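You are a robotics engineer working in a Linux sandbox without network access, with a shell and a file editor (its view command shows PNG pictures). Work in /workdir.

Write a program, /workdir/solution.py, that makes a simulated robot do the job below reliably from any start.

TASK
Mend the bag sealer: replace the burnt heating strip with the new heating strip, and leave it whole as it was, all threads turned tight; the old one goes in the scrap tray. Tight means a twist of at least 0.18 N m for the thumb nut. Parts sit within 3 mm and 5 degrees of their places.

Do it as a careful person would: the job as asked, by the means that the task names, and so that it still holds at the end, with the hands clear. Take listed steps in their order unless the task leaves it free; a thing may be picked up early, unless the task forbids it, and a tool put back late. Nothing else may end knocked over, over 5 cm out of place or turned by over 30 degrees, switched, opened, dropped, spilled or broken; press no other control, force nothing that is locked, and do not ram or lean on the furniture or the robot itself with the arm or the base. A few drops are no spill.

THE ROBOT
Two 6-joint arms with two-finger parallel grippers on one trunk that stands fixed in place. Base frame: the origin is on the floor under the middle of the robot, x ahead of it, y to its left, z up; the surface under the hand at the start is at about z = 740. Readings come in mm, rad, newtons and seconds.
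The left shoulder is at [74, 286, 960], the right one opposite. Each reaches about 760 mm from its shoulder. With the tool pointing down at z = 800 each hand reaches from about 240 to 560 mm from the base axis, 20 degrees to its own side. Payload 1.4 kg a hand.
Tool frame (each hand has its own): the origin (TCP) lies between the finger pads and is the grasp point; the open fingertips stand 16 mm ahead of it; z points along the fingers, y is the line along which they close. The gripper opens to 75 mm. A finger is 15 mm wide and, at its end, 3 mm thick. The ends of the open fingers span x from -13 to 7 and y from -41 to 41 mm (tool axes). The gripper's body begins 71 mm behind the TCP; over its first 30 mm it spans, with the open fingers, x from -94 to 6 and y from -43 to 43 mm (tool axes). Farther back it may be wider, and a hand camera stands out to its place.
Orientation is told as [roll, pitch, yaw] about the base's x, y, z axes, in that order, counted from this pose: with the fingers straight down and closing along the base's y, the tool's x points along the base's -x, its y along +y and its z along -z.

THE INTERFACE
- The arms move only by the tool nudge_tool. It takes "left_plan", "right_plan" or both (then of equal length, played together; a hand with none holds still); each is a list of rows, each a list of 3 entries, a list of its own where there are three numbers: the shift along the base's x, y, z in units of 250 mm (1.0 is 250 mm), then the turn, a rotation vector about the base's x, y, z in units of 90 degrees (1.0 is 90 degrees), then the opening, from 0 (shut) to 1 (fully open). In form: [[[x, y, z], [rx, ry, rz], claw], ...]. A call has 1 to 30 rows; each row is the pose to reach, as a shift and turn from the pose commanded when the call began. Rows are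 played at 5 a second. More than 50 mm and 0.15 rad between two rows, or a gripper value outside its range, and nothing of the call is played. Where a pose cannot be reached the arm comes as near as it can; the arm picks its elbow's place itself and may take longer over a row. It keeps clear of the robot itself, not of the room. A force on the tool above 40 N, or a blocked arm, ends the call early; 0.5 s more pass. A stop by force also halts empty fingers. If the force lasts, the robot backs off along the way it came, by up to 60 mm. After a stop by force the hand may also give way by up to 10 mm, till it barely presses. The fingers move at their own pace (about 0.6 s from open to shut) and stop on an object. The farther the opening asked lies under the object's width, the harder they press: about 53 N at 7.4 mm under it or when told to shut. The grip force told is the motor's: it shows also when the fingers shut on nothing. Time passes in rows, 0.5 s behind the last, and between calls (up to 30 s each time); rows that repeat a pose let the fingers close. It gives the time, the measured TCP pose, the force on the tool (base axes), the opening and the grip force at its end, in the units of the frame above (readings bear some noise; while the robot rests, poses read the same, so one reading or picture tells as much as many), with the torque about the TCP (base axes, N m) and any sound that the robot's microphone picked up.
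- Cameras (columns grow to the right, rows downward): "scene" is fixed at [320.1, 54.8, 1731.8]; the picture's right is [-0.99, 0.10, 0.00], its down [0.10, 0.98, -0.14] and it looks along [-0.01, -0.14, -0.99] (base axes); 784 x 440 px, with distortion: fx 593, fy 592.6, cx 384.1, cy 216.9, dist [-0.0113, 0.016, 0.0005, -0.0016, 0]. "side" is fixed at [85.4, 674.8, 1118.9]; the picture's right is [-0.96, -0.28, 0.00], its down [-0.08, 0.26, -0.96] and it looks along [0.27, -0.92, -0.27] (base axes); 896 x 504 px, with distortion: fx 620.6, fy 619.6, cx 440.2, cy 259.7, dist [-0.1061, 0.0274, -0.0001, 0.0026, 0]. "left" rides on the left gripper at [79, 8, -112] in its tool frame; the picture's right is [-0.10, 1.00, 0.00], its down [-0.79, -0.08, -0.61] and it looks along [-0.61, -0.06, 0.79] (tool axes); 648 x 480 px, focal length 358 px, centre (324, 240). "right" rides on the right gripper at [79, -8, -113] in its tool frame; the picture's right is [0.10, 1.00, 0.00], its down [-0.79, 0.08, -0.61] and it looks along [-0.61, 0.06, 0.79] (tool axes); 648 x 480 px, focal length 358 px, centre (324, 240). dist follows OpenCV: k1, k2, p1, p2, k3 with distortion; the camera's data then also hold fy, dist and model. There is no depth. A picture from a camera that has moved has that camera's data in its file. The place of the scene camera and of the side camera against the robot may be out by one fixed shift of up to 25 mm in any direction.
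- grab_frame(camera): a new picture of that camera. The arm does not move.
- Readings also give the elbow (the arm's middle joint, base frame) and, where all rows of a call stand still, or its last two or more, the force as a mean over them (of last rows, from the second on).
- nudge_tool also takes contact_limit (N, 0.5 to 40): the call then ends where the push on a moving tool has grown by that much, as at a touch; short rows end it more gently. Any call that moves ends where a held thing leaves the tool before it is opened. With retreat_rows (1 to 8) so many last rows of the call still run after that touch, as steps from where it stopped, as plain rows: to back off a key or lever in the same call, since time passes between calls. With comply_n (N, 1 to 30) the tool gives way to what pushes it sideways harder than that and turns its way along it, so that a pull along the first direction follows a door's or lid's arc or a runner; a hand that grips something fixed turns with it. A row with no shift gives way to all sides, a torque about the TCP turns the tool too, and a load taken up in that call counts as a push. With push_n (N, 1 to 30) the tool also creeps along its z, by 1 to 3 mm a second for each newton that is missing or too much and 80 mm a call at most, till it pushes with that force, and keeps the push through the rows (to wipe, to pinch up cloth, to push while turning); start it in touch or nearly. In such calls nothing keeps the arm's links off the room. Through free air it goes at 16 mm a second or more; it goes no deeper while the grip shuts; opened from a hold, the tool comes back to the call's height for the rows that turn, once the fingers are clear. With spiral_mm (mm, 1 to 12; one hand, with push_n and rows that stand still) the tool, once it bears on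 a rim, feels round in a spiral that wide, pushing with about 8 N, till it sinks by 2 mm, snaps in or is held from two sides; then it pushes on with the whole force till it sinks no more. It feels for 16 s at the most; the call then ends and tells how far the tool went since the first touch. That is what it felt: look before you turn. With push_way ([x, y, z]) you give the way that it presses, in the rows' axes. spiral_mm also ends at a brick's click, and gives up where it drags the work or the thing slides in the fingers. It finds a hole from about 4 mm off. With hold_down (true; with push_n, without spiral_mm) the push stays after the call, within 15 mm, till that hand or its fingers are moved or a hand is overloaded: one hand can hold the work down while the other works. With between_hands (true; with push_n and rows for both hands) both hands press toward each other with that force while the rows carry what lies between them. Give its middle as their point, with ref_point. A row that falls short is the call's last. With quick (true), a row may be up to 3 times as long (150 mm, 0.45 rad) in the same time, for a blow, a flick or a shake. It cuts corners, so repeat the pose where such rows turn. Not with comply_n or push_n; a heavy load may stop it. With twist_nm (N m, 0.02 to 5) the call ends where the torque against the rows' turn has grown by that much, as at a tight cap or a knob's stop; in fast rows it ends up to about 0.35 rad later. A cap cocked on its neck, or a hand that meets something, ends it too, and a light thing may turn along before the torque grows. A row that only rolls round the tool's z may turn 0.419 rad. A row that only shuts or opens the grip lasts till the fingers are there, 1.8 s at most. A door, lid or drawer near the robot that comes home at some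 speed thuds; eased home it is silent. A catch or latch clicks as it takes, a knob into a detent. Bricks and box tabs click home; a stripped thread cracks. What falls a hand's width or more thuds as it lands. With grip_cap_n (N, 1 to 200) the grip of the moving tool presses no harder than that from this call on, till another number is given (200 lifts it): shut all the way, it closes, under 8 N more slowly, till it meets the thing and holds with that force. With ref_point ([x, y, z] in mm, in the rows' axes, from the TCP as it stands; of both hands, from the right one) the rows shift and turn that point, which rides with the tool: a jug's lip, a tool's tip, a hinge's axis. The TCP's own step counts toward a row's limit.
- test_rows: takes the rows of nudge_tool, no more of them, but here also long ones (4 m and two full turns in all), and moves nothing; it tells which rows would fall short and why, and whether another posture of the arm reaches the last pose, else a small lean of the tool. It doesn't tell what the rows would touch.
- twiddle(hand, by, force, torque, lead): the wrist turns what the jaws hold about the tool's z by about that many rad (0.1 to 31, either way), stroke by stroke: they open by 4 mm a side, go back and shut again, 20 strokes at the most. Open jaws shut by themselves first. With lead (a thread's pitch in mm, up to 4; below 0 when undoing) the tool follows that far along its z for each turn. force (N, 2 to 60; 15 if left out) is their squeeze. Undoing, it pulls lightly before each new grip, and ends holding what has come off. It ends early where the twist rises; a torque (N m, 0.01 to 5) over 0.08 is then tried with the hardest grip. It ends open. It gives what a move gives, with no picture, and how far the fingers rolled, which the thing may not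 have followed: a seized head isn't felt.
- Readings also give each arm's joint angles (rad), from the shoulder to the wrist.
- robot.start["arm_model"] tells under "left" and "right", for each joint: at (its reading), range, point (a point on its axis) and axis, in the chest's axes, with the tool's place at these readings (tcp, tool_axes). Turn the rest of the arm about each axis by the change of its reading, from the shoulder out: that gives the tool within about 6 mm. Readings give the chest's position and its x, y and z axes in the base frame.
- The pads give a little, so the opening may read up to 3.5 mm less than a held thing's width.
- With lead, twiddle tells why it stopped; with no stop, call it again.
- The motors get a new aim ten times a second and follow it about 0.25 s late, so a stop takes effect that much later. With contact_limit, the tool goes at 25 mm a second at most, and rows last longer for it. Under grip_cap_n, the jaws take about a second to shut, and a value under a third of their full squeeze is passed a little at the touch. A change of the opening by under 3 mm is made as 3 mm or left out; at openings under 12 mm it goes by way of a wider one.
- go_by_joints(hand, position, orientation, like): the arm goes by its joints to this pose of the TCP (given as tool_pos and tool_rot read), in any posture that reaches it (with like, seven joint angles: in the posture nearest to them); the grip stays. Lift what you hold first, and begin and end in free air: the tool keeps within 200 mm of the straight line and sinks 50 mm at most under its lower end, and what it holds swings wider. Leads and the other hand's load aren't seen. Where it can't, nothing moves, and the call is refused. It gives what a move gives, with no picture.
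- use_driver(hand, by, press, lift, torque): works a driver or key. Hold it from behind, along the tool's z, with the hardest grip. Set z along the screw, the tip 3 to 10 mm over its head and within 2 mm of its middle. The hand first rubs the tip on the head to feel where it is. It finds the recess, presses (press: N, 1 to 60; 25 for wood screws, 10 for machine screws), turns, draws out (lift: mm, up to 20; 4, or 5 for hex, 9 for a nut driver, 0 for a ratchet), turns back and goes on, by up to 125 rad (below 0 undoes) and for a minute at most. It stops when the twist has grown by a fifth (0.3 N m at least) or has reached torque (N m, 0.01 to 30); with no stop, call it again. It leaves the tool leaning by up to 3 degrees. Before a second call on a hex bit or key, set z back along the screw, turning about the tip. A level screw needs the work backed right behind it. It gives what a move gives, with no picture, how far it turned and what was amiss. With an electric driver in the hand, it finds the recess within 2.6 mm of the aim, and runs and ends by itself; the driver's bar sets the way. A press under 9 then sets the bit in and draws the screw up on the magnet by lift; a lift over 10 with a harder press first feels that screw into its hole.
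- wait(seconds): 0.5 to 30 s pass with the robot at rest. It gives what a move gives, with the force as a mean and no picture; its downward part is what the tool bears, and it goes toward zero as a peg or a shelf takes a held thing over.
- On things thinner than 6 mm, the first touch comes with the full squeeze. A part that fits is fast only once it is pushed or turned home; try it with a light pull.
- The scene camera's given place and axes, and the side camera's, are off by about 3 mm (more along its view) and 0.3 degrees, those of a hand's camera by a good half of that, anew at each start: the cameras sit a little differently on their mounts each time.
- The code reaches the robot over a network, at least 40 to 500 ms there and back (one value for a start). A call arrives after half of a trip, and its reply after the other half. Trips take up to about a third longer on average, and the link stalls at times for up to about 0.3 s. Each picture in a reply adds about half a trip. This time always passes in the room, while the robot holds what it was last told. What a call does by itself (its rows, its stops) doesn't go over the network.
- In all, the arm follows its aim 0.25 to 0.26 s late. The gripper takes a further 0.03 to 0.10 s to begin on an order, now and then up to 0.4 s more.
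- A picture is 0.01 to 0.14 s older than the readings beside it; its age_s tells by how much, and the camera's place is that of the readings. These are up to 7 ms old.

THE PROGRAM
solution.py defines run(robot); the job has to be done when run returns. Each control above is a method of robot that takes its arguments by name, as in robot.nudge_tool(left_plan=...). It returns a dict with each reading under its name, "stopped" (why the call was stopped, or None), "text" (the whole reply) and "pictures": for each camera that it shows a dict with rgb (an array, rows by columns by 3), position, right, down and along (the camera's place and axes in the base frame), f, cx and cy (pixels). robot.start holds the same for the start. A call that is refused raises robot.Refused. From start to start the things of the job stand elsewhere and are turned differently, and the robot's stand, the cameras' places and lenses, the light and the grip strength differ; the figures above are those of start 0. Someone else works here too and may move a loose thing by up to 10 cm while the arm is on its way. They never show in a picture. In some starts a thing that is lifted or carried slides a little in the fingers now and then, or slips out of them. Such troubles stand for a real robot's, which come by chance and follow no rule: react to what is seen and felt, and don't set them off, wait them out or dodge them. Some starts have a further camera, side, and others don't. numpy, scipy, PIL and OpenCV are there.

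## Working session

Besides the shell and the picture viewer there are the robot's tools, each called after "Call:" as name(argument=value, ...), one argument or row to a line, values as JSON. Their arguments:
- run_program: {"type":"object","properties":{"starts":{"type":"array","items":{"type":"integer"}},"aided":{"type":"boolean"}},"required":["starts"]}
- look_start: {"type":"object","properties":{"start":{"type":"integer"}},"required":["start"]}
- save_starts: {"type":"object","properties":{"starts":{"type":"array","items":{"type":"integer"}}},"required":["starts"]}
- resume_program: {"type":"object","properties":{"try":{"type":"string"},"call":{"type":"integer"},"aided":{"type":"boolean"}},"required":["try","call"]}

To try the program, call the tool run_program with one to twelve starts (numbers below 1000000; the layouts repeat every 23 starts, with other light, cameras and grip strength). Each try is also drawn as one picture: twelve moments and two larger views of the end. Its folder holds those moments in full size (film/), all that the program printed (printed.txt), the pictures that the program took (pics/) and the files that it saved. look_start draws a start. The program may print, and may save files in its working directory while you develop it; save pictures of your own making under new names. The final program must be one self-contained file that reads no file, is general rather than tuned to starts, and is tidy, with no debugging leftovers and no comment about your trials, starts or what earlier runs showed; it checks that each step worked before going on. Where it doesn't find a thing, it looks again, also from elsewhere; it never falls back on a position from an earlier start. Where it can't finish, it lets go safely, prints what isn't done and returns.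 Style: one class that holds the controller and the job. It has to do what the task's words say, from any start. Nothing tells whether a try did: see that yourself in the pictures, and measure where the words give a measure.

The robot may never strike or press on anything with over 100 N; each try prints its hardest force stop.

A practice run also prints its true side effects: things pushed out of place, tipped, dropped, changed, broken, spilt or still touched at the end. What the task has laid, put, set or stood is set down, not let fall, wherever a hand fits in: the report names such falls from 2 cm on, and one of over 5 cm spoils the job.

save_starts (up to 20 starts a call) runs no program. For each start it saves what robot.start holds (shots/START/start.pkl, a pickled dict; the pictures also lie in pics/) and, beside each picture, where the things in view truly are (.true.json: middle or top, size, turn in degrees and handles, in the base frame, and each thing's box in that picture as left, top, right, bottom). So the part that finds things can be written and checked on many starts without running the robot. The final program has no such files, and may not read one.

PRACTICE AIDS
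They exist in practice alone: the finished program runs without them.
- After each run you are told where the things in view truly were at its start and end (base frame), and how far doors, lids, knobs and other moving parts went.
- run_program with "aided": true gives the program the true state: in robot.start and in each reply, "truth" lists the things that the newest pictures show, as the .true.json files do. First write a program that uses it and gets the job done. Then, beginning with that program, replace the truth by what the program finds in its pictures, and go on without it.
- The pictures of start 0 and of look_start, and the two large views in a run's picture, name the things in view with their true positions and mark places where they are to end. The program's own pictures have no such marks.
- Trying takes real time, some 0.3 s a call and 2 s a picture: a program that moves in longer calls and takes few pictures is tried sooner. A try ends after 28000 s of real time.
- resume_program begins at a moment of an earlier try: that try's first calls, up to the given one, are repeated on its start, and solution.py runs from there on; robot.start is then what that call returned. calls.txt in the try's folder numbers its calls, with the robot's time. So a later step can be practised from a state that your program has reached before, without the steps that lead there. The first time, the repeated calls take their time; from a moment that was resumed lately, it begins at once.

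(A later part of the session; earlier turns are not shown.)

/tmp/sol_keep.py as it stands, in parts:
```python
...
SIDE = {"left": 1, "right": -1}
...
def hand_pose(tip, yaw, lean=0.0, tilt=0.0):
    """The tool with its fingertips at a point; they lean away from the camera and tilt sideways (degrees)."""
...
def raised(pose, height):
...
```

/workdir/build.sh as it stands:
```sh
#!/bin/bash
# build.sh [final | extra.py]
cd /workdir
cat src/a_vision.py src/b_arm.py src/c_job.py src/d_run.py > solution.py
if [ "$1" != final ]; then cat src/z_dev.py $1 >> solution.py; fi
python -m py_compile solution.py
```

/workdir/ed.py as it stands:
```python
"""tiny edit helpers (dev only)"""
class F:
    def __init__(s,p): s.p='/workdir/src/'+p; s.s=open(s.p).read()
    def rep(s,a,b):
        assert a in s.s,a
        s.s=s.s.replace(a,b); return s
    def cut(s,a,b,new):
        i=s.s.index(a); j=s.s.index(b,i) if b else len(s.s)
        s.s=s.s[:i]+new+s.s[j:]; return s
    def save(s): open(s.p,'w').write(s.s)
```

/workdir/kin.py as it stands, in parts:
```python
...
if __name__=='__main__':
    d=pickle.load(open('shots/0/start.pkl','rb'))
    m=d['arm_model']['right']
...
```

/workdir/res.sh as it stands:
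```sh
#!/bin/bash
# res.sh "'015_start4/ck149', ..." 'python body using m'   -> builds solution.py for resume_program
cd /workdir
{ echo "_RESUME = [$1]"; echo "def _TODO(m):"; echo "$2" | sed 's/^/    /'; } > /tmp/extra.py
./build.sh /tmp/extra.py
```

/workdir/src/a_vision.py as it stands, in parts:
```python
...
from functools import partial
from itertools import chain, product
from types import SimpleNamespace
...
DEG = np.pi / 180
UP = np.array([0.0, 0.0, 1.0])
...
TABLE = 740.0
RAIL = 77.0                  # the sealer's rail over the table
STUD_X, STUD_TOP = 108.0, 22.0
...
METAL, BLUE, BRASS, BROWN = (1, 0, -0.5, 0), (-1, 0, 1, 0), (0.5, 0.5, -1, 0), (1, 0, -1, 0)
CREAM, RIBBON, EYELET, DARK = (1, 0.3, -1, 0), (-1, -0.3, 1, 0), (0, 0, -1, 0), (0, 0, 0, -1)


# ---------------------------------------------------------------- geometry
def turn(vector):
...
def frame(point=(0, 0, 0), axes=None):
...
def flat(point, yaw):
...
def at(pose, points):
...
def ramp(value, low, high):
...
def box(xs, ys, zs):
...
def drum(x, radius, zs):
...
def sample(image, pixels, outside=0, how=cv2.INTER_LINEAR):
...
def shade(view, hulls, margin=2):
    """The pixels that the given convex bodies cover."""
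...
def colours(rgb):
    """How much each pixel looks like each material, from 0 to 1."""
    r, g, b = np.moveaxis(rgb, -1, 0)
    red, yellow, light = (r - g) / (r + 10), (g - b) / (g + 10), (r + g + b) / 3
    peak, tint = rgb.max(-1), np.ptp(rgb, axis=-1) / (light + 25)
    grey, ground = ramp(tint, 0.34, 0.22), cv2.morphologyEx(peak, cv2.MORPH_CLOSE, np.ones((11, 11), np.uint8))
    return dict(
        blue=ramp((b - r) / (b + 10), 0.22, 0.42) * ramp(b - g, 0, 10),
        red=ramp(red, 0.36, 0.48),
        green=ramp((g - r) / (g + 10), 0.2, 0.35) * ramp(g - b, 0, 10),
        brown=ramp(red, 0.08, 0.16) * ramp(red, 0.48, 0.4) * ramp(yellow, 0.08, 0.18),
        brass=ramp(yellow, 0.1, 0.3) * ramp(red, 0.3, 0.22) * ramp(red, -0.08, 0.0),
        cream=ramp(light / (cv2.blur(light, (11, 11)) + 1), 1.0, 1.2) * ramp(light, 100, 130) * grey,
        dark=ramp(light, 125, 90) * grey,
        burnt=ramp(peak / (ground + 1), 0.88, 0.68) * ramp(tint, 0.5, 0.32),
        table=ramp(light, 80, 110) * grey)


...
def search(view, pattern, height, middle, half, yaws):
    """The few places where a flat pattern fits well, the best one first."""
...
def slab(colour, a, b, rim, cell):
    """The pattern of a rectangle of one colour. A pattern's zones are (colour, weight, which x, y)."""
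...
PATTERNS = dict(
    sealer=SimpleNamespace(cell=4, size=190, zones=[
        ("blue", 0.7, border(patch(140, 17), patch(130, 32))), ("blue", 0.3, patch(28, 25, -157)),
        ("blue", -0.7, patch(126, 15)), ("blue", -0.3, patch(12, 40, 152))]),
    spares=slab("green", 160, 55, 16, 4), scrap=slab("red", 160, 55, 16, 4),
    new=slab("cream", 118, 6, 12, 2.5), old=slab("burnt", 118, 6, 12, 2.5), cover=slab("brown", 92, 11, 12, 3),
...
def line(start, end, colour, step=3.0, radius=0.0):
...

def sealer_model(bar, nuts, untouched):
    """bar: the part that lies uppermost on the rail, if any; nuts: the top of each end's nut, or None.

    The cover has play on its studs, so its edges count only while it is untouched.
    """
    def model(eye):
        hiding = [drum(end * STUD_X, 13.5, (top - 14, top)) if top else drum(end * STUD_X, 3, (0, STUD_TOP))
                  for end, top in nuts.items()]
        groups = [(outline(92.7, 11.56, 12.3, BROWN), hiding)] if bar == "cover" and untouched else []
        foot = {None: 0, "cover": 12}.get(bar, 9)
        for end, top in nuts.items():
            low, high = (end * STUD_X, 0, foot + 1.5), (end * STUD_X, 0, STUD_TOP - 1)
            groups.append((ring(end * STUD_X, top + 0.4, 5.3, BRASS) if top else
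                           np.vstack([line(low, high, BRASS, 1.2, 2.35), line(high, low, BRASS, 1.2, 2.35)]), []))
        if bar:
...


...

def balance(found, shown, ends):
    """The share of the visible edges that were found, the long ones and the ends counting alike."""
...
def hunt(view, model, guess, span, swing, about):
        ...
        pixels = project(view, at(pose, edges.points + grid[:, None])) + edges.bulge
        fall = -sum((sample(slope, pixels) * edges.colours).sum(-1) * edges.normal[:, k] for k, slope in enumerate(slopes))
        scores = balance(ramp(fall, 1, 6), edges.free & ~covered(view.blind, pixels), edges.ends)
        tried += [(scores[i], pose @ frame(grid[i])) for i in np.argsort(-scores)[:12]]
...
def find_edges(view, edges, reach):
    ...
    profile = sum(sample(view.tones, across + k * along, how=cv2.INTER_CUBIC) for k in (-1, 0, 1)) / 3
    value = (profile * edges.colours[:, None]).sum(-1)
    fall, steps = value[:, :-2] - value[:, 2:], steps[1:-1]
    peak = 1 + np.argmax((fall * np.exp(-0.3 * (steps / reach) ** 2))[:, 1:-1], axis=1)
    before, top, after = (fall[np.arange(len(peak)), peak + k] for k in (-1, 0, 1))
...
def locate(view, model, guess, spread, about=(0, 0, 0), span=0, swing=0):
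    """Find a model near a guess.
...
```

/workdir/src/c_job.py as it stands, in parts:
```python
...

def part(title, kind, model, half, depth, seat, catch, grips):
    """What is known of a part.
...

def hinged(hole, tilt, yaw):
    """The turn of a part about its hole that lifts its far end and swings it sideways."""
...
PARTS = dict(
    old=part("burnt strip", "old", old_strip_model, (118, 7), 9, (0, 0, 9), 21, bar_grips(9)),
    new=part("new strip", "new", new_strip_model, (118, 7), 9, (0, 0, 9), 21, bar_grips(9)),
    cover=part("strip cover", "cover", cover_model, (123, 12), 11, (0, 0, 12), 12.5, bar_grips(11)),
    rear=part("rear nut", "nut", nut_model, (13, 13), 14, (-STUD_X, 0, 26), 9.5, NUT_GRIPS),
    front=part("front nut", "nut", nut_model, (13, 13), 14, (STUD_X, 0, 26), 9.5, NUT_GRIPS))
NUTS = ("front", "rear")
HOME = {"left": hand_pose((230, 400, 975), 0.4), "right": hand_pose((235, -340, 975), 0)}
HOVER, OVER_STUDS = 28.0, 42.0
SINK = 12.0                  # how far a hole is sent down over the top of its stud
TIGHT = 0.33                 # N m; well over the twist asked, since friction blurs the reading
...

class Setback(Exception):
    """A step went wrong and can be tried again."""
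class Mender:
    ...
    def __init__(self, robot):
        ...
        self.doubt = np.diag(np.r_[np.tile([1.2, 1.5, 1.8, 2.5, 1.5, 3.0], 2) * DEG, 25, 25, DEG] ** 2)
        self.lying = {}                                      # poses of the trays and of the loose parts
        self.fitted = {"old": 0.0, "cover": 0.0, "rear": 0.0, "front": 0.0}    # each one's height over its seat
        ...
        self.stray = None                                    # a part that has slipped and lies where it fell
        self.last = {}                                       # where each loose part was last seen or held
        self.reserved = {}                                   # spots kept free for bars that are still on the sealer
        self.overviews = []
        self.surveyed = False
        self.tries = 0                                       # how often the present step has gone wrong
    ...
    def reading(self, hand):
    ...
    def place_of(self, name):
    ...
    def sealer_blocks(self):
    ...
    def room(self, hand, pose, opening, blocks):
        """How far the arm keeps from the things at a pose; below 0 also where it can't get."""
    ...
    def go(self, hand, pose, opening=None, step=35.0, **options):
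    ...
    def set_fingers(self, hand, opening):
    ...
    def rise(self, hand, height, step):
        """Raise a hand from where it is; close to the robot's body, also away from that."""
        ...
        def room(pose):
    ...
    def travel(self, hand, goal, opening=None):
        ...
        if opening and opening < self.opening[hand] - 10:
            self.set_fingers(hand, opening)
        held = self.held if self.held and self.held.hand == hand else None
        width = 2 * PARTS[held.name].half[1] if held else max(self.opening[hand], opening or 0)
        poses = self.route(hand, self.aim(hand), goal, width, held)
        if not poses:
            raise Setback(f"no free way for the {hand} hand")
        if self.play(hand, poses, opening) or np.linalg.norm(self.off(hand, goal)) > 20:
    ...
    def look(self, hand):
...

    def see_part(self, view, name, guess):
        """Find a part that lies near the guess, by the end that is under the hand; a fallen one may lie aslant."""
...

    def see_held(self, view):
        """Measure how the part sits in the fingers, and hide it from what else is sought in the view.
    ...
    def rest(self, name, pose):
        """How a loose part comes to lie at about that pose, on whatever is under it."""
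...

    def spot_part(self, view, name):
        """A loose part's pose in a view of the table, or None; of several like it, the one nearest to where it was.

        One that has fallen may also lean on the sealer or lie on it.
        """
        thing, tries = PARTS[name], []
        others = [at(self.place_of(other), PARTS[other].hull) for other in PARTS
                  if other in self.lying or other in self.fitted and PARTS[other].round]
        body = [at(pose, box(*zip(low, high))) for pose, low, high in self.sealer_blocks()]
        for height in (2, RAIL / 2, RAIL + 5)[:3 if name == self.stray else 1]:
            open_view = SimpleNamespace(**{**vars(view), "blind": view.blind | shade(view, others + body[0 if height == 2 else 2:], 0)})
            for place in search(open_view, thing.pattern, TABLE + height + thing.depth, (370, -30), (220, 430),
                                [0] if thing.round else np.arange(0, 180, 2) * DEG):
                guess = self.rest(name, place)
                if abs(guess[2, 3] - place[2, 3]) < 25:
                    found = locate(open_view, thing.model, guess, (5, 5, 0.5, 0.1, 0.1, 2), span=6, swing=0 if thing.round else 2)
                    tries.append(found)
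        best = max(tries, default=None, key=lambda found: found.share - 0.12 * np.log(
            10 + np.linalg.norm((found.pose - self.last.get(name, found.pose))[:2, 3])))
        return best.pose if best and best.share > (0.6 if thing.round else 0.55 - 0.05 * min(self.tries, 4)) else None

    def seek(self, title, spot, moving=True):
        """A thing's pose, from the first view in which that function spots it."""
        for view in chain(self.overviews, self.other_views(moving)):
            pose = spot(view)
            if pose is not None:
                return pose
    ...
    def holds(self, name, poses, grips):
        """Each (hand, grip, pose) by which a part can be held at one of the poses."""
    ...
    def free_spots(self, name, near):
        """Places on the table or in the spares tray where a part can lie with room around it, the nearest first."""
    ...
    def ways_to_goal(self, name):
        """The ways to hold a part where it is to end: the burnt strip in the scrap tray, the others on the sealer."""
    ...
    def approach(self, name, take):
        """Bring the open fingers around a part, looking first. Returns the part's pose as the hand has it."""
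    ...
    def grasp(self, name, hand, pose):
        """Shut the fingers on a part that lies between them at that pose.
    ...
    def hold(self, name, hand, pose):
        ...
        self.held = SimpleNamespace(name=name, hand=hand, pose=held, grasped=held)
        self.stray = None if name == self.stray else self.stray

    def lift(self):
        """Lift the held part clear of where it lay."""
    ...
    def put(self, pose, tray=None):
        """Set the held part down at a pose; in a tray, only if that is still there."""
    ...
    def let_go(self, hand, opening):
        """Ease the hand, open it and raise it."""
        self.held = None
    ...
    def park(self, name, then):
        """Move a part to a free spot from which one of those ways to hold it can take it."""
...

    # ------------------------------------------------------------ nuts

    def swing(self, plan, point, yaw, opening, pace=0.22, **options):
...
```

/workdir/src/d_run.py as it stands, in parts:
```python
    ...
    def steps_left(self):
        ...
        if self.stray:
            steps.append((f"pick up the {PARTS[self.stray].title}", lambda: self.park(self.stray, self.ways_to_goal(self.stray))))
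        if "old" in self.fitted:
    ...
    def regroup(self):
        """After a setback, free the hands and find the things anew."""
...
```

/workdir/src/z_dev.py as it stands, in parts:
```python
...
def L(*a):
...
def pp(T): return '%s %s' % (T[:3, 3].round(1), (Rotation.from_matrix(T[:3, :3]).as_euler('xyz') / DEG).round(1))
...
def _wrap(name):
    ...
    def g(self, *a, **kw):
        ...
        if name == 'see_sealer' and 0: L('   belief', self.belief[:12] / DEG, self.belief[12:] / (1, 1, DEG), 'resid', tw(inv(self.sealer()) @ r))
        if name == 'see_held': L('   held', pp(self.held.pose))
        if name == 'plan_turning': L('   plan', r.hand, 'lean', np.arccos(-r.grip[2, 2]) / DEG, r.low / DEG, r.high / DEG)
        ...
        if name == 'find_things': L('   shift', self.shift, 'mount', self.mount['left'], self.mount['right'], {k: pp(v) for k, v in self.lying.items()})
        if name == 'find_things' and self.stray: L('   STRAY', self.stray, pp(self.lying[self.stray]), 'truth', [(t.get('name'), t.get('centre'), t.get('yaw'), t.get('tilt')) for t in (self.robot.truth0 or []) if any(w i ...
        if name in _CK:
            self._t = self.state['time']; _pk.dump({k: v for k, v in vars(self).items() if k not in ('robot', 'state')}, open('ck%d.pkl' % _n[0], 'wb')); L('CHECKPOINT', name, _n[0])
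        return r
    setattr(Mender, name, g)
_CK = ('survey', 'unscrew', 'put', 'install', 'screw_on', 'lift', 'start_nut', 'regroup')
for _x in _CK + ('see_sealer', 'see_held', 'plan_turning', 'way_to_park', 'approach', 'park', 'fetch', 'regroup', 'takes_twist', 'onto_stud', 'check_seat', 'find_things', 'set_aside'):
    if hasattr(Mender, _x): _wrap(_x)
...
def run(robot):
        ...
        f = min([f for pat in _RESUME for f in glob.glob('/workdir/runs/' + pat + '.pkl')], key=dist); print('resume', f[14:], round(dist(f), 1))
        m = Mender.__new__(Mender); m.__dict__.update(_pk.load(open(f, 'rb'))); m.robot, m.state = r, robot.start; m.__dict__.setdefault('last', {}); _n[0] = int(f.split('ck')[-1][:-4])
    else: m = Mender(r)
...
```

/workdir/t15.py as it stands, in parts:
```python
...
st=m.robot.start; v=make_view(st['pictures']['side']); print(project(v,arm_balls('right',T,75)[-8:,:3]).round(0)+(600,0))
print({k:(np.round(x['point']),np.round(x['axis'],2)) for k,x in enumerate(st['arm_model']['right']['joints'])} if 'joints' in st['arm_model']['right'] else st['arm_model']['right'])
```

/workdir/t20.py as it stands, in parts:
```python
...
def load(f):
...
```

View /workdir/v/a.png

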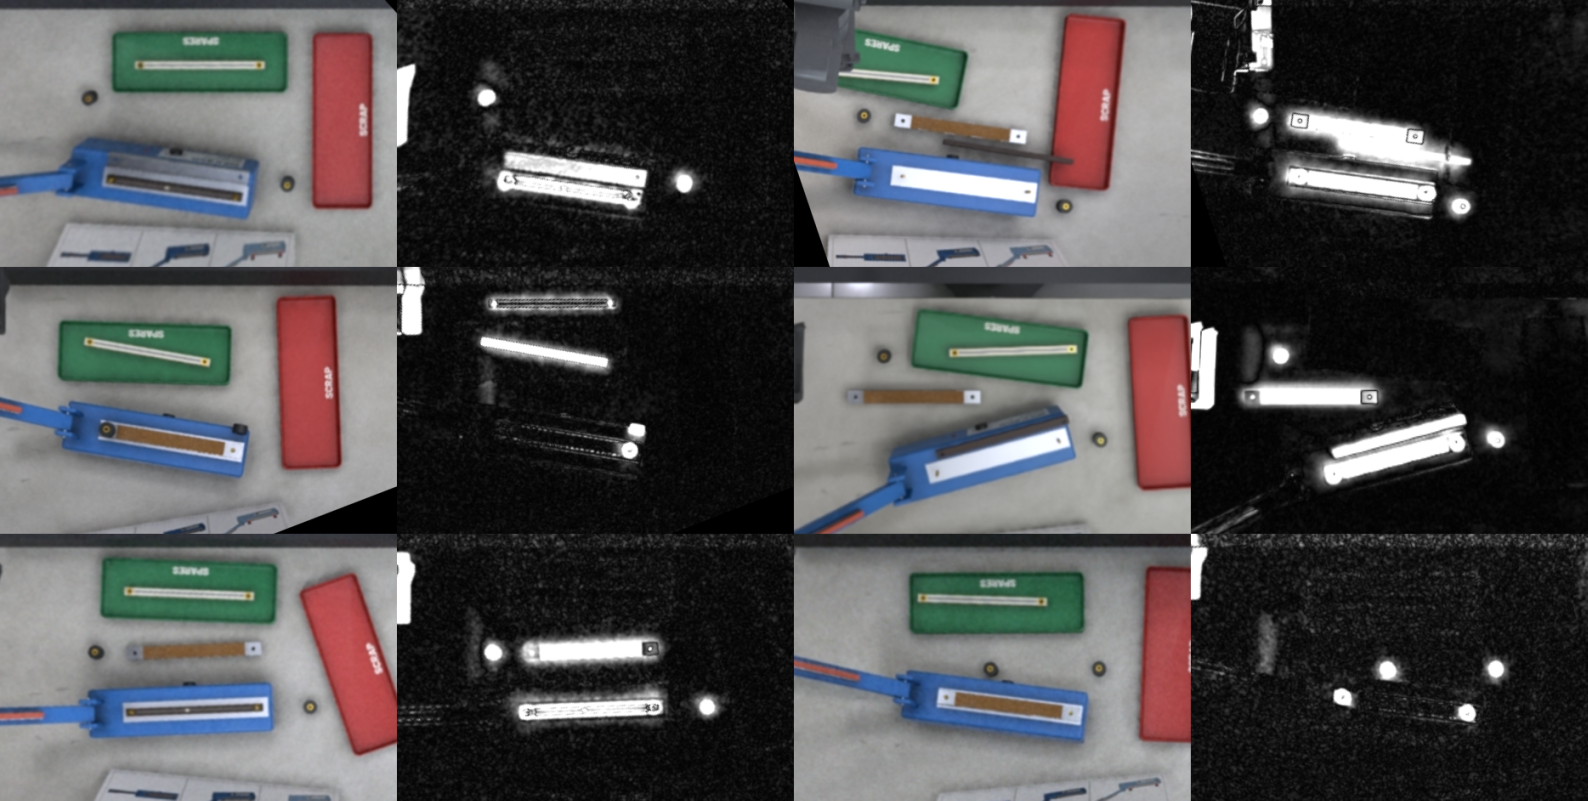

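```bash
cd /workdir && cp -r src src_bak5 && python - <<'E'
import pickle,re
st=pickle.load(open('shots/0/start.pkl','rb'))
print([j['range'] for j in st['arm_model']['right']['joints']] if 'joints' in st['arm_model']['right'] else str(st['arm_model']['right'])[:900])
from ed import F
f=F('a_vision.py')
f.rep('''CREAM, RIBBON, EYELET, DARK = (1, 0.3, -1, 0), (-1, -0.3, 1, 0), (0, 0, -1, 0), (0, 0, 0, -1)
''','''CREAM, RIBBON, EYELET, DARK = (1, 0.3, -1, 0), (-1, -0.3, 1, 0), (0, 0, -1, 0), (0, 0, 0, -1)
ANY = (0, 0, 0, 0)           # an edge that may show as any change of colour
''')
f.rep('''    red, yellow, light = (r - g) / (r + 10), (g - b) / (g + 10), (r + g + b) / 3
''','''    red, yellow, blue, light = (r - g) / (r + 10), (g - b) / (g + 10), (b - r) / (b + 10), (r + g + b) / 3
''')
f.rep('''        blue=ramp((b - r) / (b + 10), 0.22, 0.42) * ramp(b - g, 0, 10),
''','''        blue=ramp(blue, 0.22, 0.42) * ramp(b - g, 0, 10),
        steel=ramp(blue, 0.03, 0.08) * ramp(blue, 0.42, 0.3) * ramp(b - g, 0, 5),
''')
f.rep('''def sealer_model(bar''','''def contour_model(corners, colour):
    """The bare outline of a convex body."""
    def model(eye):
        rays = (corners - eye)[:, :2] / np.maximum(eye[2] - corners[:, 2:], 1.0)
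        path = corners[cv2.convexHull(rays.astype(np.float32), returnPoints=False)[:, 0]]
        return [(np.vstack([line(start, end, colour, max(1.3, np.linalg.norm(end - start) / 80))
                            for start, end in zip(path, np.roll(path, -1, axis=0))]), [])]
    return model


def sealer_model(bar''')
f.rep('''def balance(found''','''def contrast(drop, weights):
    """How strongly an edge of some colour shows in a drop of the tones across it."""
    return np.where(weights.any(-1), (drop * weights).sum(-1), 0 if weights.any(-1).all() else abs(drop).max(-1))


def balance(found''')
f.rep('''        fall = -sum((sample(slope, pixels) * edges.colours).sum(-1) * edges.normal[:, k] for k, slope in enumerate(slopes))
''','''        fall = contrast(-sum(sample(slope, pixels) * edges.normal[:, k, None] for k, slope in enumerate(slopes)), edges.colours)
''')
f.rep('''    value = (profile * edges.colours[:, None]).sum(-1)
    fall, steps = value[:, :-2] - value[:, 2:], steps[1:-1]
''','''    fall, steps = contrast(profile[:, :-2] - profile[:, 2:], edges.colours[:, None]), steps[1:-1]
''')
f.rep('''    return np.where(weights.any(-1), (drop * weights).sum(-1), 0 if weights.any(-1).all() else abs(drop).max(-1))
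''','''    return (drop * weights).sum(-1) if weights.any() else abs(drop).max(-1)
''')
f.save()

f=F('c_job.py')
head,body=f.s.split('class Setback')
body=body.replace('PARTS[','self.parts[')
f.s=head+'class Setback'+body
f.cut('def part(title','def hinged','''def part(title, pattern, model, half, depth, seat, catch, grips):
    """What is known of a part.

    half: half its length and width; depth: its height; seat: its place on the sealer;
    catch: how high over its seat it is when a stud begins to enter it.
    """
    is_round, radius = half[0] == half[1], max(half[1], depth / 2)
    xs = np.linspace(radius - half[0], half[0] - radius, 1 if radius == half[0] else 12)
    return SimpleNamespace(
        title=title, model=model, pattern=pattern, round=is_round, half=half, depth=depth, seat=frame(seat),
        catch=catch, grips=grips, opening=37 if is_round else min(2 * half[1] + 11, 32),
        hole=np.array([0 if is_round else -STUD_X, 0, -depth / 2]), balls=np.array([(x, 0, -depth / 2, radius) for x in xs]),
        hull=box((-half[0], half[0]), (-half[1], half[1]), (-depth, 0)))


def bar_grips(depth, x=40 - STUD_X):
    """Ways to hold a bar near its hole at -x, the best first. Only level ones can set it on the studs."""
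    ways = [(lean, 0) for lean in (0, 10, -10, 20, 30)] + [(0, side * tilt) for tilt in (10, 15, 20, 24, 28) for side in (1, -1)]
    return [hand_pose((x, 0, 2 - depth + 0.12 * abs(tilt)), 0, lean, tilt) for lean, tilt in ways]


def attitudes(thing, material, colour):
    """The ways in which a part may lie, each described like a part: upright, on its side and, for a bar, on its back."""
    (a, b), ways = thing.half, [thing]
    for half, depth in (((a, thing.depth / 2), 2 * b), (thing.half, thing.depth))[:1 if thing.round else 2]:
        way = part(thing.title, slab(material, *half, 10, thing.pattern.cell), None, half, depth, (0, 0, 0), 0,
                   bar_grips(depth - 8, 0) if thing.round else bar_grips(min(depth, 14)))
        corners = drum(0, a, (-half[1], half[1]))[:, [0, 2, 1]] - a * UP if thing.round else way.hull
        way.model = contour_model(corners, colour)
        ways.append(way)
    return ways


''')
for a,b in (('"burnt strip", "old"','"burnt strip", PATTERNS["old"]'),('"new strip", "new"','"new strip", PATTERNS["new"]'),('"strip cover", "cover"','"strip cover", PATTERNS["cover"]'),('nut", "nut"','nut", PATTERNS["nut"]')): f.rep(a,b)
f.rep('''NUTS = ("front", "rear")
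''','''ATTITUDES = {name: attitudes(PARTS[name], *looks) for name, looks in dict(
    old=("burnt", DARK), new=("cream", CREAM), cover=("steel", ANY), rear=("dark", DARK), front=("dark", DARK)).items()}
NUTS = ("front", "rear")
''')
f.rep('''SINK = 12.0 ''','''FLATTEST = 60 * DEG          # how far a hand can tilt sideways with its fingertips on the table
SINK = 12.0 ''')
f.rep('''        self.lying = {}    ''','''        self.parts = dict(PARTS)                             # each part in its present attitude
        self.lying = {}    ''')
f.rep('''        self.last = {}                                       # where each loose part was last seen or held
''','''        self.last = {}                                       # where each loose part was last seen or held
        self.searched = []                                   # where a close look didn't find the fallen part
        self.rolling = np.array([-1.0, 0, 0])                # the way in which it was last rolled
''')
f.cut('    def see_part(','    def see_held','''    def match_part(self, view, name, guess, span):
        """Fit a part that lies near the guess, by the end that is under the hand; a fallen one may lie aslant."""
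        thing = self.parts[name]
        about = (min(0, 28 - thing.half[0]), 0, 0)
        spin, swing = (0.01, 0) if thing.round else (5, span // 4) if about[0] else (90, 3 * span)
        slack = (8, 10, 5) if name == self.stray else (2.5, 0.6, 0.6)
        return locate(view, thing.model, guess, (15, 15, *slack, spin), about, span, swing)

    def see_part(self, view, name, guess):
        for span in (8, 30):
            found = self.match_part(view, name, guess, span)
            if found.share > 0.6:
                return found.pose
        raise Setback(f"the {self.parts[name].title} isn't where it was")

''')
f.cut('    def spot_part(','    def seek(','''    def spot_part(self, view, name):
        """A loose part's pose in a view of the table, or None; of several like it, the one nearest to where it was.

        One that has fallen may also lean on the sealer or lie on it, and needn't be upright.
        """
        fallen = name == self.stray
        others = [at(self.place_of(other), thing.hull) for other, thing in self.parts.items()
                  if other in self.lying or other in self.fitted and thing.round] + self.searched * fallen
        body = [at(pose, box(*zip(low, high))) for pose, low, high in self.sealer_blocks()]
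        for thing in ATTITUDES[name][:None if fallen else 1]:
            self.parts[name], tries = thing, []
            for height in (2, RAIL / 2, RAIL + 5)[:None if fallen else 1]:
                hidden = shade(view, others + body[0 if height == 2 else 2:], 0)
                open_view = SimpleNamespace(**{**vars(view), "blind": view.blind | hidden})
                for place in search(open_view, thing.pattern, TABLE + height + thing.depth, (370, -30), (220, 430),
                                    [0] if thing.round else np.arange(0, 180, max(2, 200 // thing.half[0])) * DEG):
                    guess = self.rest(name, place)
                    if abs(guess[2, 3] - place[2, 3]) < 25:
                        tries.append(locate(open_view, thing.model, guess, (5, 5, 0.5, 0.1, 0.1, 2), span=6, swing=0 if thing.round else 2))
            best = max(tries, default=None, key=lambda found: found.share - 0.12 * np.log(
                10 + np.linalg.norm((found.pose - self.last.get(name, found.pose))[:2, 3])))
            if best and best.share > (0.6 if thing.round else 0.55 - 0.05 * min(self.tries, 4)):
                return best.pose
        return None

''')
f.rep('''        self.stray = None if name == self.stray else self.stray
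''','''        if name == self.stray and self.parts[name] is PARTS[name]:
            self.stray, self.searched = None, []
''')
f.rep('''        """Ease the hand, open it and raise it."""''','''        """Ease the hand, open it and raise it; one that lies flat first draws its lower finger out."""''')
f.rep('''        self.set_fingers(hand, opening)
        self.rise(hand, HOVER, 10.0)

    def fetch''','''        self.set_fingers(hand, opening)
        if abs(self.tool(hand)[2, 1]) > np.sin(45 * DEG):
            self.go(hand, self.tool(hand) @ frame((0, 0, -30)), step=4.0)
        self.rise(hand, HOVER, 10.0)

    def fetch''')
f.rep('''    # ------------------------------------------------------------ nuts
''','''    # ------------------------------------------------------------ a fallen part

    def examine(self, name):
        """Look at the fallen part from close by, to tell just where and in which attitude it lies."""
        stand = next(self.holds(name, [raised(self.lying[name], 20)], self.parts[name].grips), None)
        if stand:
            self.travel(stand.hand, raised(stand.pose @ stand.grip, HOVER), self.parts[name].opening + 12)
            view, fits = self.look(stand.hand), []
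            for thing in ATTITUDES[name]:
                self.parts[name] = thing
                found = self.match_part(view, name, self.rest(name, stand.pose), 30)
                fits.append((found.share + 0.2 * (thing is PARTS[name]), thing, found))
            _, self.parts[name], found = max(fits, key=lambda entry: entry[0])
            if found.share > 0.6:
                self.lying[name] = self.rest(name, found.pose)
                return
        self.searched.append(at(self.lying[name], self.parts[name].hull))
        raise Setback(f"the {self.parts[name].title} isn't where it seemed to be")

    def way_to_roll(self, name):
        """A way to take a toppled part, and a pose on its edge at a free spot from which it falls onto its next face.

        If it can be, it is rolled on in the same direction as before. None if there is no way.
        """
        thing, blocks = self.parts[name], self.blocks([name])[1:]
        for onward, take in product((1, -1), self.holds(name, [self.lying[name]], thing.grips)):
            side = onward * np.sign(-self.rolling @ take.pose[:3, 1])
            angle = side * FLATTEST - np.arcsin(take.grip[2, 1])
            if abs(angle) < min(np.arctan2(2 * thing.half[1], thing.depth) + 15 * DEG, 79 * DEG):
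                continue
            edge = frame((0, side * thing.depth / 2, -thing.depth), turn([angle, 0, 0])) @ frame((0, side * thing.half[1], thing.depth))
            for spot, k in product(islice(self.free_spots(name, take.pose), 150), (0, 1)):
                spot = spot @ flat((0, 0, 0), np.pi * k)
                tool = spot @ edge @ take.grip
                if all(self.room(take.hand, pose, thing.opening, blocks) > 15
                       for pose in (tool, raised(tool, HOVER), raised(tool @ frame((0, 0, -30)), HOVER))):
                    return SimpleNamespace(take=take, pose=spot @ edge, spot=spot, direction=-side * spot[:3, 1])
        return None

    def recover(self):
        """Move the fallen part to a free spot; if it isn't upright, roll it over by one face there."""
        name = self.stray
        self.examine(name)
        upright = self.parts[name] is PARTS[name]
        way = not upright and self.way_to_roll(name)
        if way:
            self.grasp(name, way.take.hand, self.approach(name, way.take))
            self.lift()
            self.put(way.pose)
            self.lying[name], self.rolling = way.spot, way.direction
        else:
            self.park(name, self.ways_to_goal(name) if upright else None)

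    # ------------------------------------------------------------ nuts
''')
f.save()
f=F('a_vision.py'); f.rep("import chain, product","import chain, islice, product").save()
f=F('d_run.py')
f.rep('''lambda: self.park(self.stray, self.ways_to_goal(self.stray))))''','self.recover))').save()
f=F('z_dev.py')
f.rep("m.__dict__.setdefault('last', {});","[m.__dict__.setdefault(k, v) for k, v in dict(last={}, searched=[], rolling=np.array([-1.0, 0, 0])).items()]; m.parts = {k: ATTITUDES[k][m.__dict__.get('_att', {}).get(k, 0)] for k in PARTS};")
f.rep("self._t = self.state['time']; _pk.dump({k: v for k, v in vars(self).items() if k not in ('robot', 'state')}","self._t = self.state['time']; self._att = {k: [a is v for a in ATTITUDES[k]].index(True) for k, v in self.parts.items()}; _pk.dump({k: v for k, v in vars(self).items() if k not in ('robot', 'state', 'parts')}")
f.rep("'start_nut', 'regroup')","'start_nut', 'regroup', 'recover')")
f.rep("'find_things', 'set_aside')","'find_things', 'set_aside', 'examine', 'way_to_roll')")
f.rep("        if name == 'see_held':","""        if name == 'examine': L('   EXAMINED', a[0], self.parts[a[0]].half, self.parts[a[0]].depth, 'upright' * (self.parts[a[0]] is PARTS[a[0]]), pp(self.lying[a[0]]))
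        if name == 'way_to_roll': L('   roll', r and (r.take.hand, pp(r.take.pose @ r.take.grip), pp(r.pose), r.direction.round(2)), 'cpu', _tm.process_time() - t)
        if name == 'see_held':""")
f.rep("L('   STRAY', self.stray,","L('   STRAY', self.stray, self.parts[self.stray].half,")
f.save()
E
./build.sh; grep -n "max(2, 200" src/c_job.py | head -2
```

```text
{'at': [0.25552, 0.20106, 0.0, 1.52612, 1.41389, 1.57307, 0.25901], 'range': [[-2.58309, 3.01942], [-1.53589, 2.05949], [0.0, 0.0], [0.03491, 3.05433], [-1.53589, 1.53589], [0.03491, 3.10669], [-2.05949, 2.05949]], 'point': [[60.0, -300.0, -40.9], [79.3, -294.9, 0.0], [79.3, -294.9, 0.0], [130.3, -281.6, 258.7], [373.5, -218.1, 279.8], [411.8, -208.1, 205.8], [373.6, -218.2, 170.5]], 'axis': [[0.0, 0.0, 1.0], [-0.2528, 0.9675, 0.0], [0.0, 0.0, 0.0], [-0.2528, 0.9675, 0.0], [-0.2528, 0.9675, 0.0], [-0.9675, -0.2528, -0.0005], [0.001, -0.0021, -1.0]], 'slides': [False, False, False, False, False, False, False], 'tcp': [329.8, -218.3, 39.4], 'tool_axes': [[-1.0, 0.0034, -0.001], [0.0034, 1.0, -0.0021], [0.001, -0.0021, -1.0]]}
449:                                    [0] if thing.round else np.arange(0, 180, max(2, 200 // thing.half[0])) * DEG):
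```

```bash
cd /workdir && cat >> src/z_dev.py <<'E'
def _after_slip(m, name=None, most=9):
    m.sent = {h: m.reading(h) for h in SIDE}
    name = name or m.stray or (m.held and m.held.name) or next(n for n in NUTS if n in m.fitted)
    if m.held: m.last[name] = m.tool(m.held.hand) @ m.held.pose
    m.held = None; m.stray = name; m.lying.pop(name, None); m.fitted.pop(name, None); m.tries = 1; trouble = True
    for _ in range(most):
        try:
            if trouble: m.regroup()
            if not m.stray: break
            m.recover(); trouble, m.tries = None, 0
            if not m.stray: break
        except Setback as e:
            trouble = e; m.tries += 1; print('Setback', e)
            if m.tries > 2: break
    print('stray' if m.stray else 'recovered', name)
E
ls runs/033_start49/ck* runs/033_start55/ck* | tr '\n' ' '; ./res.sh "'033_start46/ck163','033_start49/ck13*','033_start55/ck[4-8]?'" "_after_slip(m)"; sed -n '100,111p' runs/033_start55/log.txt | cut -c1-100
```

```text
runs/033_start49/ck133.pkl runs/033_start49/ck139.pkl runs/033_start49/ck23.pkl runs/033_start49/ck73.pkl runs/033_start55/ck23.pkl runs/033_start55/ck35.pkl runs/033_start55/ck44.pkl  194.8 #81   nudge l n13 d[-1.4 -6.2  0.3] r[  2.2   3.6 137.5] {'quick': True} -> [457.5, -1.3, 854
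 198.3 #82   nudge l n13 d[1.2 6.4 0. ] r[  -2.5   -3.4 -137.4] {'quick': True} -> [458.4, 3.7, 854.
 201.8 #83   nudge l n13 d[-0.9 -6.   0.4] r[  2.9   3.4 137.5] {'quick': True} -> [457.9, -1.3, 855
 203.5 #84   nudge l n5 d[ 0. -0. 10.] r[-0.  0. -0.]  -> [457.7, -1.2, 863.4] F[0.0, 0.9, -0.3] M[-
 205.2 #85   nudge l n5 d[ 0. -0.  8.] r[-0. -0. -0.]  -> [458.0, -1.3, 871.7] F[-0.6, 1.0, 0.3] M[0
 208.1 #86   nudge l n11 d[-0.8  3.  10.7] r[ -1.2  -1.7 -69. ]  -> [456.5, 2.5, 878.8] F[-0.8, -0.6
 208.1 #86 > put
 208.1 #86 DROP front row 2 [424.7  16.8 882.3] [  0.3   0.3 -56.6]
 209.7 #87   nudge l n4 d[-51.4  19.7  11. ] r[ -0.8  -0.5 -27.4]  -> [407.2, 22.0, 891.8] F[0.7, -0
 210.8 #88   nudge l n2 d[-0. -0. -0.] r[-0.  0. -0.]  -> [407.3, 22.1, 891.5] F[1.1, -0.2, -0.5] M[
 210.8 #88 !! SETBACK put DROPPED the front
 210.8 #88 > regroup
```

Call:
resume_program(
  try="033_start46",
  call=163,
)

```text
start 46: the program ran to its end; ended at 533 s after 37 calls; force stops 0; side effects: none; picture: runs/036_start46/film.png
truly, at the start (base frame, mm): bag sealer middle [472.0, -126.0, 803.0], turned -97.0 degrees; new heating strip middle [277.0, -247.0, 748.0], turned -95.0 degrees; strip cover middle [480.0, -98.0, 823.0], turned -97.0 degrees; thumb nut middle [493.0, 9.0, 836.0], turned -97.0 degrees; thumb nut middle [466.0, -206.0, 836.0], turned -97.0 degrees; scrap tray top [326.0, 146.0, 744.0], turned 174.0 degrees; spares tray middle [256.0, -241.0, 748.0], turned -101.0 degrees; scrap tray middle [326.0, 146.0, 748.0], turned 174.0 degrees; sealer arm middle [441.0, -398.0, 958.0], turned to 140.0 degrees (shut 0.0, open 140.0); bag sealer leaflet middle [674.0, -124.0, 873.0], turned -91.0 degrees
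truly, at the end (base frame, mm): bag sealer middle [471.0, -126.0, 803.0], turned -97.0 degrees; new heating strip middle [277.0, -247.0, 748.0], turned -95.0 degrees; strip cover middle [376.0, -88.0, 745.0], turned -97.0 degrees; thumb nut middle [519.0, 107.0, 747.0], turned -66.0 degrees; thumb nut middle [352.0, -267.0, 747.0], turned -46.0 degrees; burnt heating strip middle [427.0, 331.0, 744.0], turned -53.0 degrees; scrap tray top [326.0, 146.0, 744.0], turned 174.0 degrees; sealer arm middle [442.0, -398.0, 958.0], turned to 140.0 degrees (shut 0.0, open 140.0); scrap tray middle [326.0, 146.0, 748.0], turned 174.0 degrees; spares tray middle [256.0, -241.0, 748.0], turned -101.0 degrees
truly, parts that move: sealer arm turns from 0 (shut) to 140 (open) degrees: 140 at the start, 140 to 140 on the way, 140 at the end
resume 033_start46/ck163.pkl 20.4
recovered old
cpu 27
```

Call:
resume_program(
  try="033_start49",
  call=140,
)

```text
start 49: the program ran to its end; ended at 632 s after 126 calls; force stops 1, the hardest at 41 N; side effects: none; picture: runs/037_start49/film.png
truly, at the start (base frame, mm): bag sealer middle [467.0, -121.0, 803.0], turned -98.0 degrees; new heating strip middle [275.0, -66.0, 748.0], turned -90.0 degrees; strip cover middle [475.0, -94.0, 823.0], turned -98.0 degrees; thumb nut middle [490.0, 13.0, 836.0], turned -98.0 degrees; thumb nut middle [460.0, -201.0, 836.0], turned -98.0 degrees; scrap tray top [377.0, 194.0, 744.0], turned 180.0 degrees; sealer arm middle [432.0, -393.0, 958.0], turned to 140.0 degrees (shut 0.0, open 140.0); spares tray middle [270.0, -66.0, 748.0], turned -90.0 degrees; scrap tray middle [377.0, 194.0, 748.0], turned 180.0 degrees; bag sealer leaflet middle [672.0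, -107.0, 873.0], turned -93.0 degrees
truly, at the end (base frame, mm): bag sealer middle [467.0, -121.0, 803.0], turned -98.0 degrees; new heating strip middle [275.0, -66.0, 748.0], turned -90.0 degrees; strip cover middle [419.0, -22.0, 745.0], turned -99.0 degrees; thumb nut middle [494.0, 93.0, 747.0], turned 156.0 degrees; thumb nut middle [336.0, -269.0, 747.0], turned -45.0 degrees; burnt heating strip middle [476.0, -94.0, 821.0], turned -98.0 degrees; scrap tray top [377.0, 194.0, 744.0], turned 180.0 degrees; spares tray middle [270.0, -66.0, 748.0], turned -90.0 degrees; scrap tray middle [377.0, 194.0, 748.0], turned 180.0 degrees; sealer arm middle [432.0, -393.0, 958.0], turned to 140.0 degrees (shut 0.0, open 140.0); bag sealer leaflet middle [672.0, -107.0, 873.0], turned -93.0 degrees
truly, parts that move: sealer arm turns from 0 (shut) to 140 (open) degrees: 140 at the start, 140 to 140 on the way, 140 at the end
resume 033_start49/ck139.pkl 96.1
Setback the strip cover isn't where it seemed to be
Setback the fingers don't get around the strip cover
Setback the fingers don't get around the strip cover
Setback the strip cover isn't where it was
stray cover
cpu 73
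```

Call:
resume_program(
  try="033_start55",
  call=88,
)

```text
start 55: the program ran to its end; ended at 502 s after 169 calls; force stops 0; side effects: none; picture: runs/038_start55/film.png
truly, at the start (base frame, mm): bag sealer middle [434.0, -133.0, 803.0], turned -99.0 degrees; new heating strip middle [179.0, -143.0, 744.0], turned 90.0 degrees; strip cover middle [443.0, -106.0, 823.0], turned -99.0 degrees; thumb nut middle [460.0, 1.0, 836.0], turned -99.0 degrees; thumb nut middle [426.0, -213.0, 836.0], turned -99.0 degrees; scrap tray top [326.0, 144.0, 744.0], turned -178.0 degrees; sealer arm middle [394.0, -404.0, 958.0], turned to 140.0 degrees (shut 0.0, open 140.0); spares tray middle [271.0, -161.0, 748.0], turned -92.0 degrees; scrap tray middle [326.0, 144.0, 748.0], turned -178.0 degrees; bag sealer leaflet middle [676.0, -96.0, 873.0], turned -81.0 degrees
truly, at the end (base frame, mm): bag sealer middle [434.0, -133.0, 803.0], turned -99.0 degrees; new heating strip middle [270.0, -157.0, 748.0], turned 80.0 degrees; strip cover middle [442.0, -106.0, 823.0], turned -99.0 degrees; thumb nut middle [359.0, 35.0, 753.0], turned -101.0 degrees; thumb nut middle [425.0, -212.0, 836.0], turned -99.0 degrees; burnt heating strip middle [442.0, -106.0, 821.0], turned -99.0 degrees; scrap tray top [326.0, 144.0, 744.0], turned -178.0 degrees; scrap tray middle [326.0, 144.0, 748.0], turned -178.0 degrees; sealer arm middle [395.0, -404.0, 958.0], turned to 140.0 degrees (shut 0.0, open 140.0); spares tray middle [271.0, -161.0, 748.0], turned -92.0 degrees; bag sealer leaflet middle [676.0, -96.0, 873.0], turned -81.0 degrees
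truly, parts that move: sealer arm turns from 0 (shut) to 140 (open) degrees: 140 at the start, 140 to 140 on the way, 140 at the end
resume 033_start55/ck44.pkl 2018.1
stray front
cpu 66
```

```bash
cd /workdir; ls; wc -l src/*.py; for r in runs/037_start49 runs/038_start55; do echo == $r; ls $r | head -30; done
```

```text
__pycache__
a_vision_old.py
build.sh
calib.py
cases.pkl
crop.py
dev.py
dims.py
e2.py
e3.py
e4.py
e5.py
e6.py
e7.py
e8.py
e_1.py
e_2.py
e_3.py
e_4.py
e_5.py
ed.py
fake.py
fakeall.sh
fit0.py
kin.py
lg.sh
lib0.py
mont.py
pics
res.sh
runs
sb.sh
shots
solution.py
src
src_bak1
src_bak2
src_bak3
src_bak4
src_bak5
start0
summ.py
t1.pkl
t1.py
t10.py
t11.py
t12.py
t13.py
t14.py
t15.py
t16.py
t17.py
t18.py
t19.py
t2.pkl
t2.py
t20.py
t21.py
t22.py
t23.py
t24.py
t3.py
t3b.py
t4.py
t5.py
t6.py
t7.py
t8.py
t9.py
v
vis0.py
x1.py
x2.txt
x3.txt
x4.txt
  423 src/a_vision.py
   86 src/b_arm.py
  994 src/c_job.py
   86 src/d_run.py
  114 src/z_dev.py
 1703 total
== runs/037_start49
calls.txt
ck143.pkl
ck170.pkl
ck184.pkl
ck193.pkl
ck213.pkl
ck259.pkl
film
film.png
fit001.jpg
fit002.jpg
fit003.jpg
fit004.jpg
fit005.jpg
fit006.jpg
fit007.jpg
fit008.jpg
fit009.jpg
fit010.jpg
fit011.jpg
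fit012.jpg
fit013.jpg
fit014.jpg
fit015.jpg
fit016.jpg
fit017.jpg
fit018.jpg
fit019.jpg
fit020.jpg
fit021.jpg
== runs/038_start55
calls.txt
ck106.pkl
ck114.pkl
ck121.pkl
ck130.pkl
ck139.pkl
ck147.pkl
ck156.pkl
ck165.pkl
ck174.pkl
ck183.pkl
ck192.pkl
ck206.pkl
ck213.pkl
ck50.pkl
ck62.pkl
ck69.pkl
ck79.pkl
ck88.pkl
ck97.pkl
film
film.png
fit001.jpg
fit002.jpg
fit003.jpg
fit004.jpg
fit005.jpg
fit006.jpg
fit007.jpg
fit008.jpg
```

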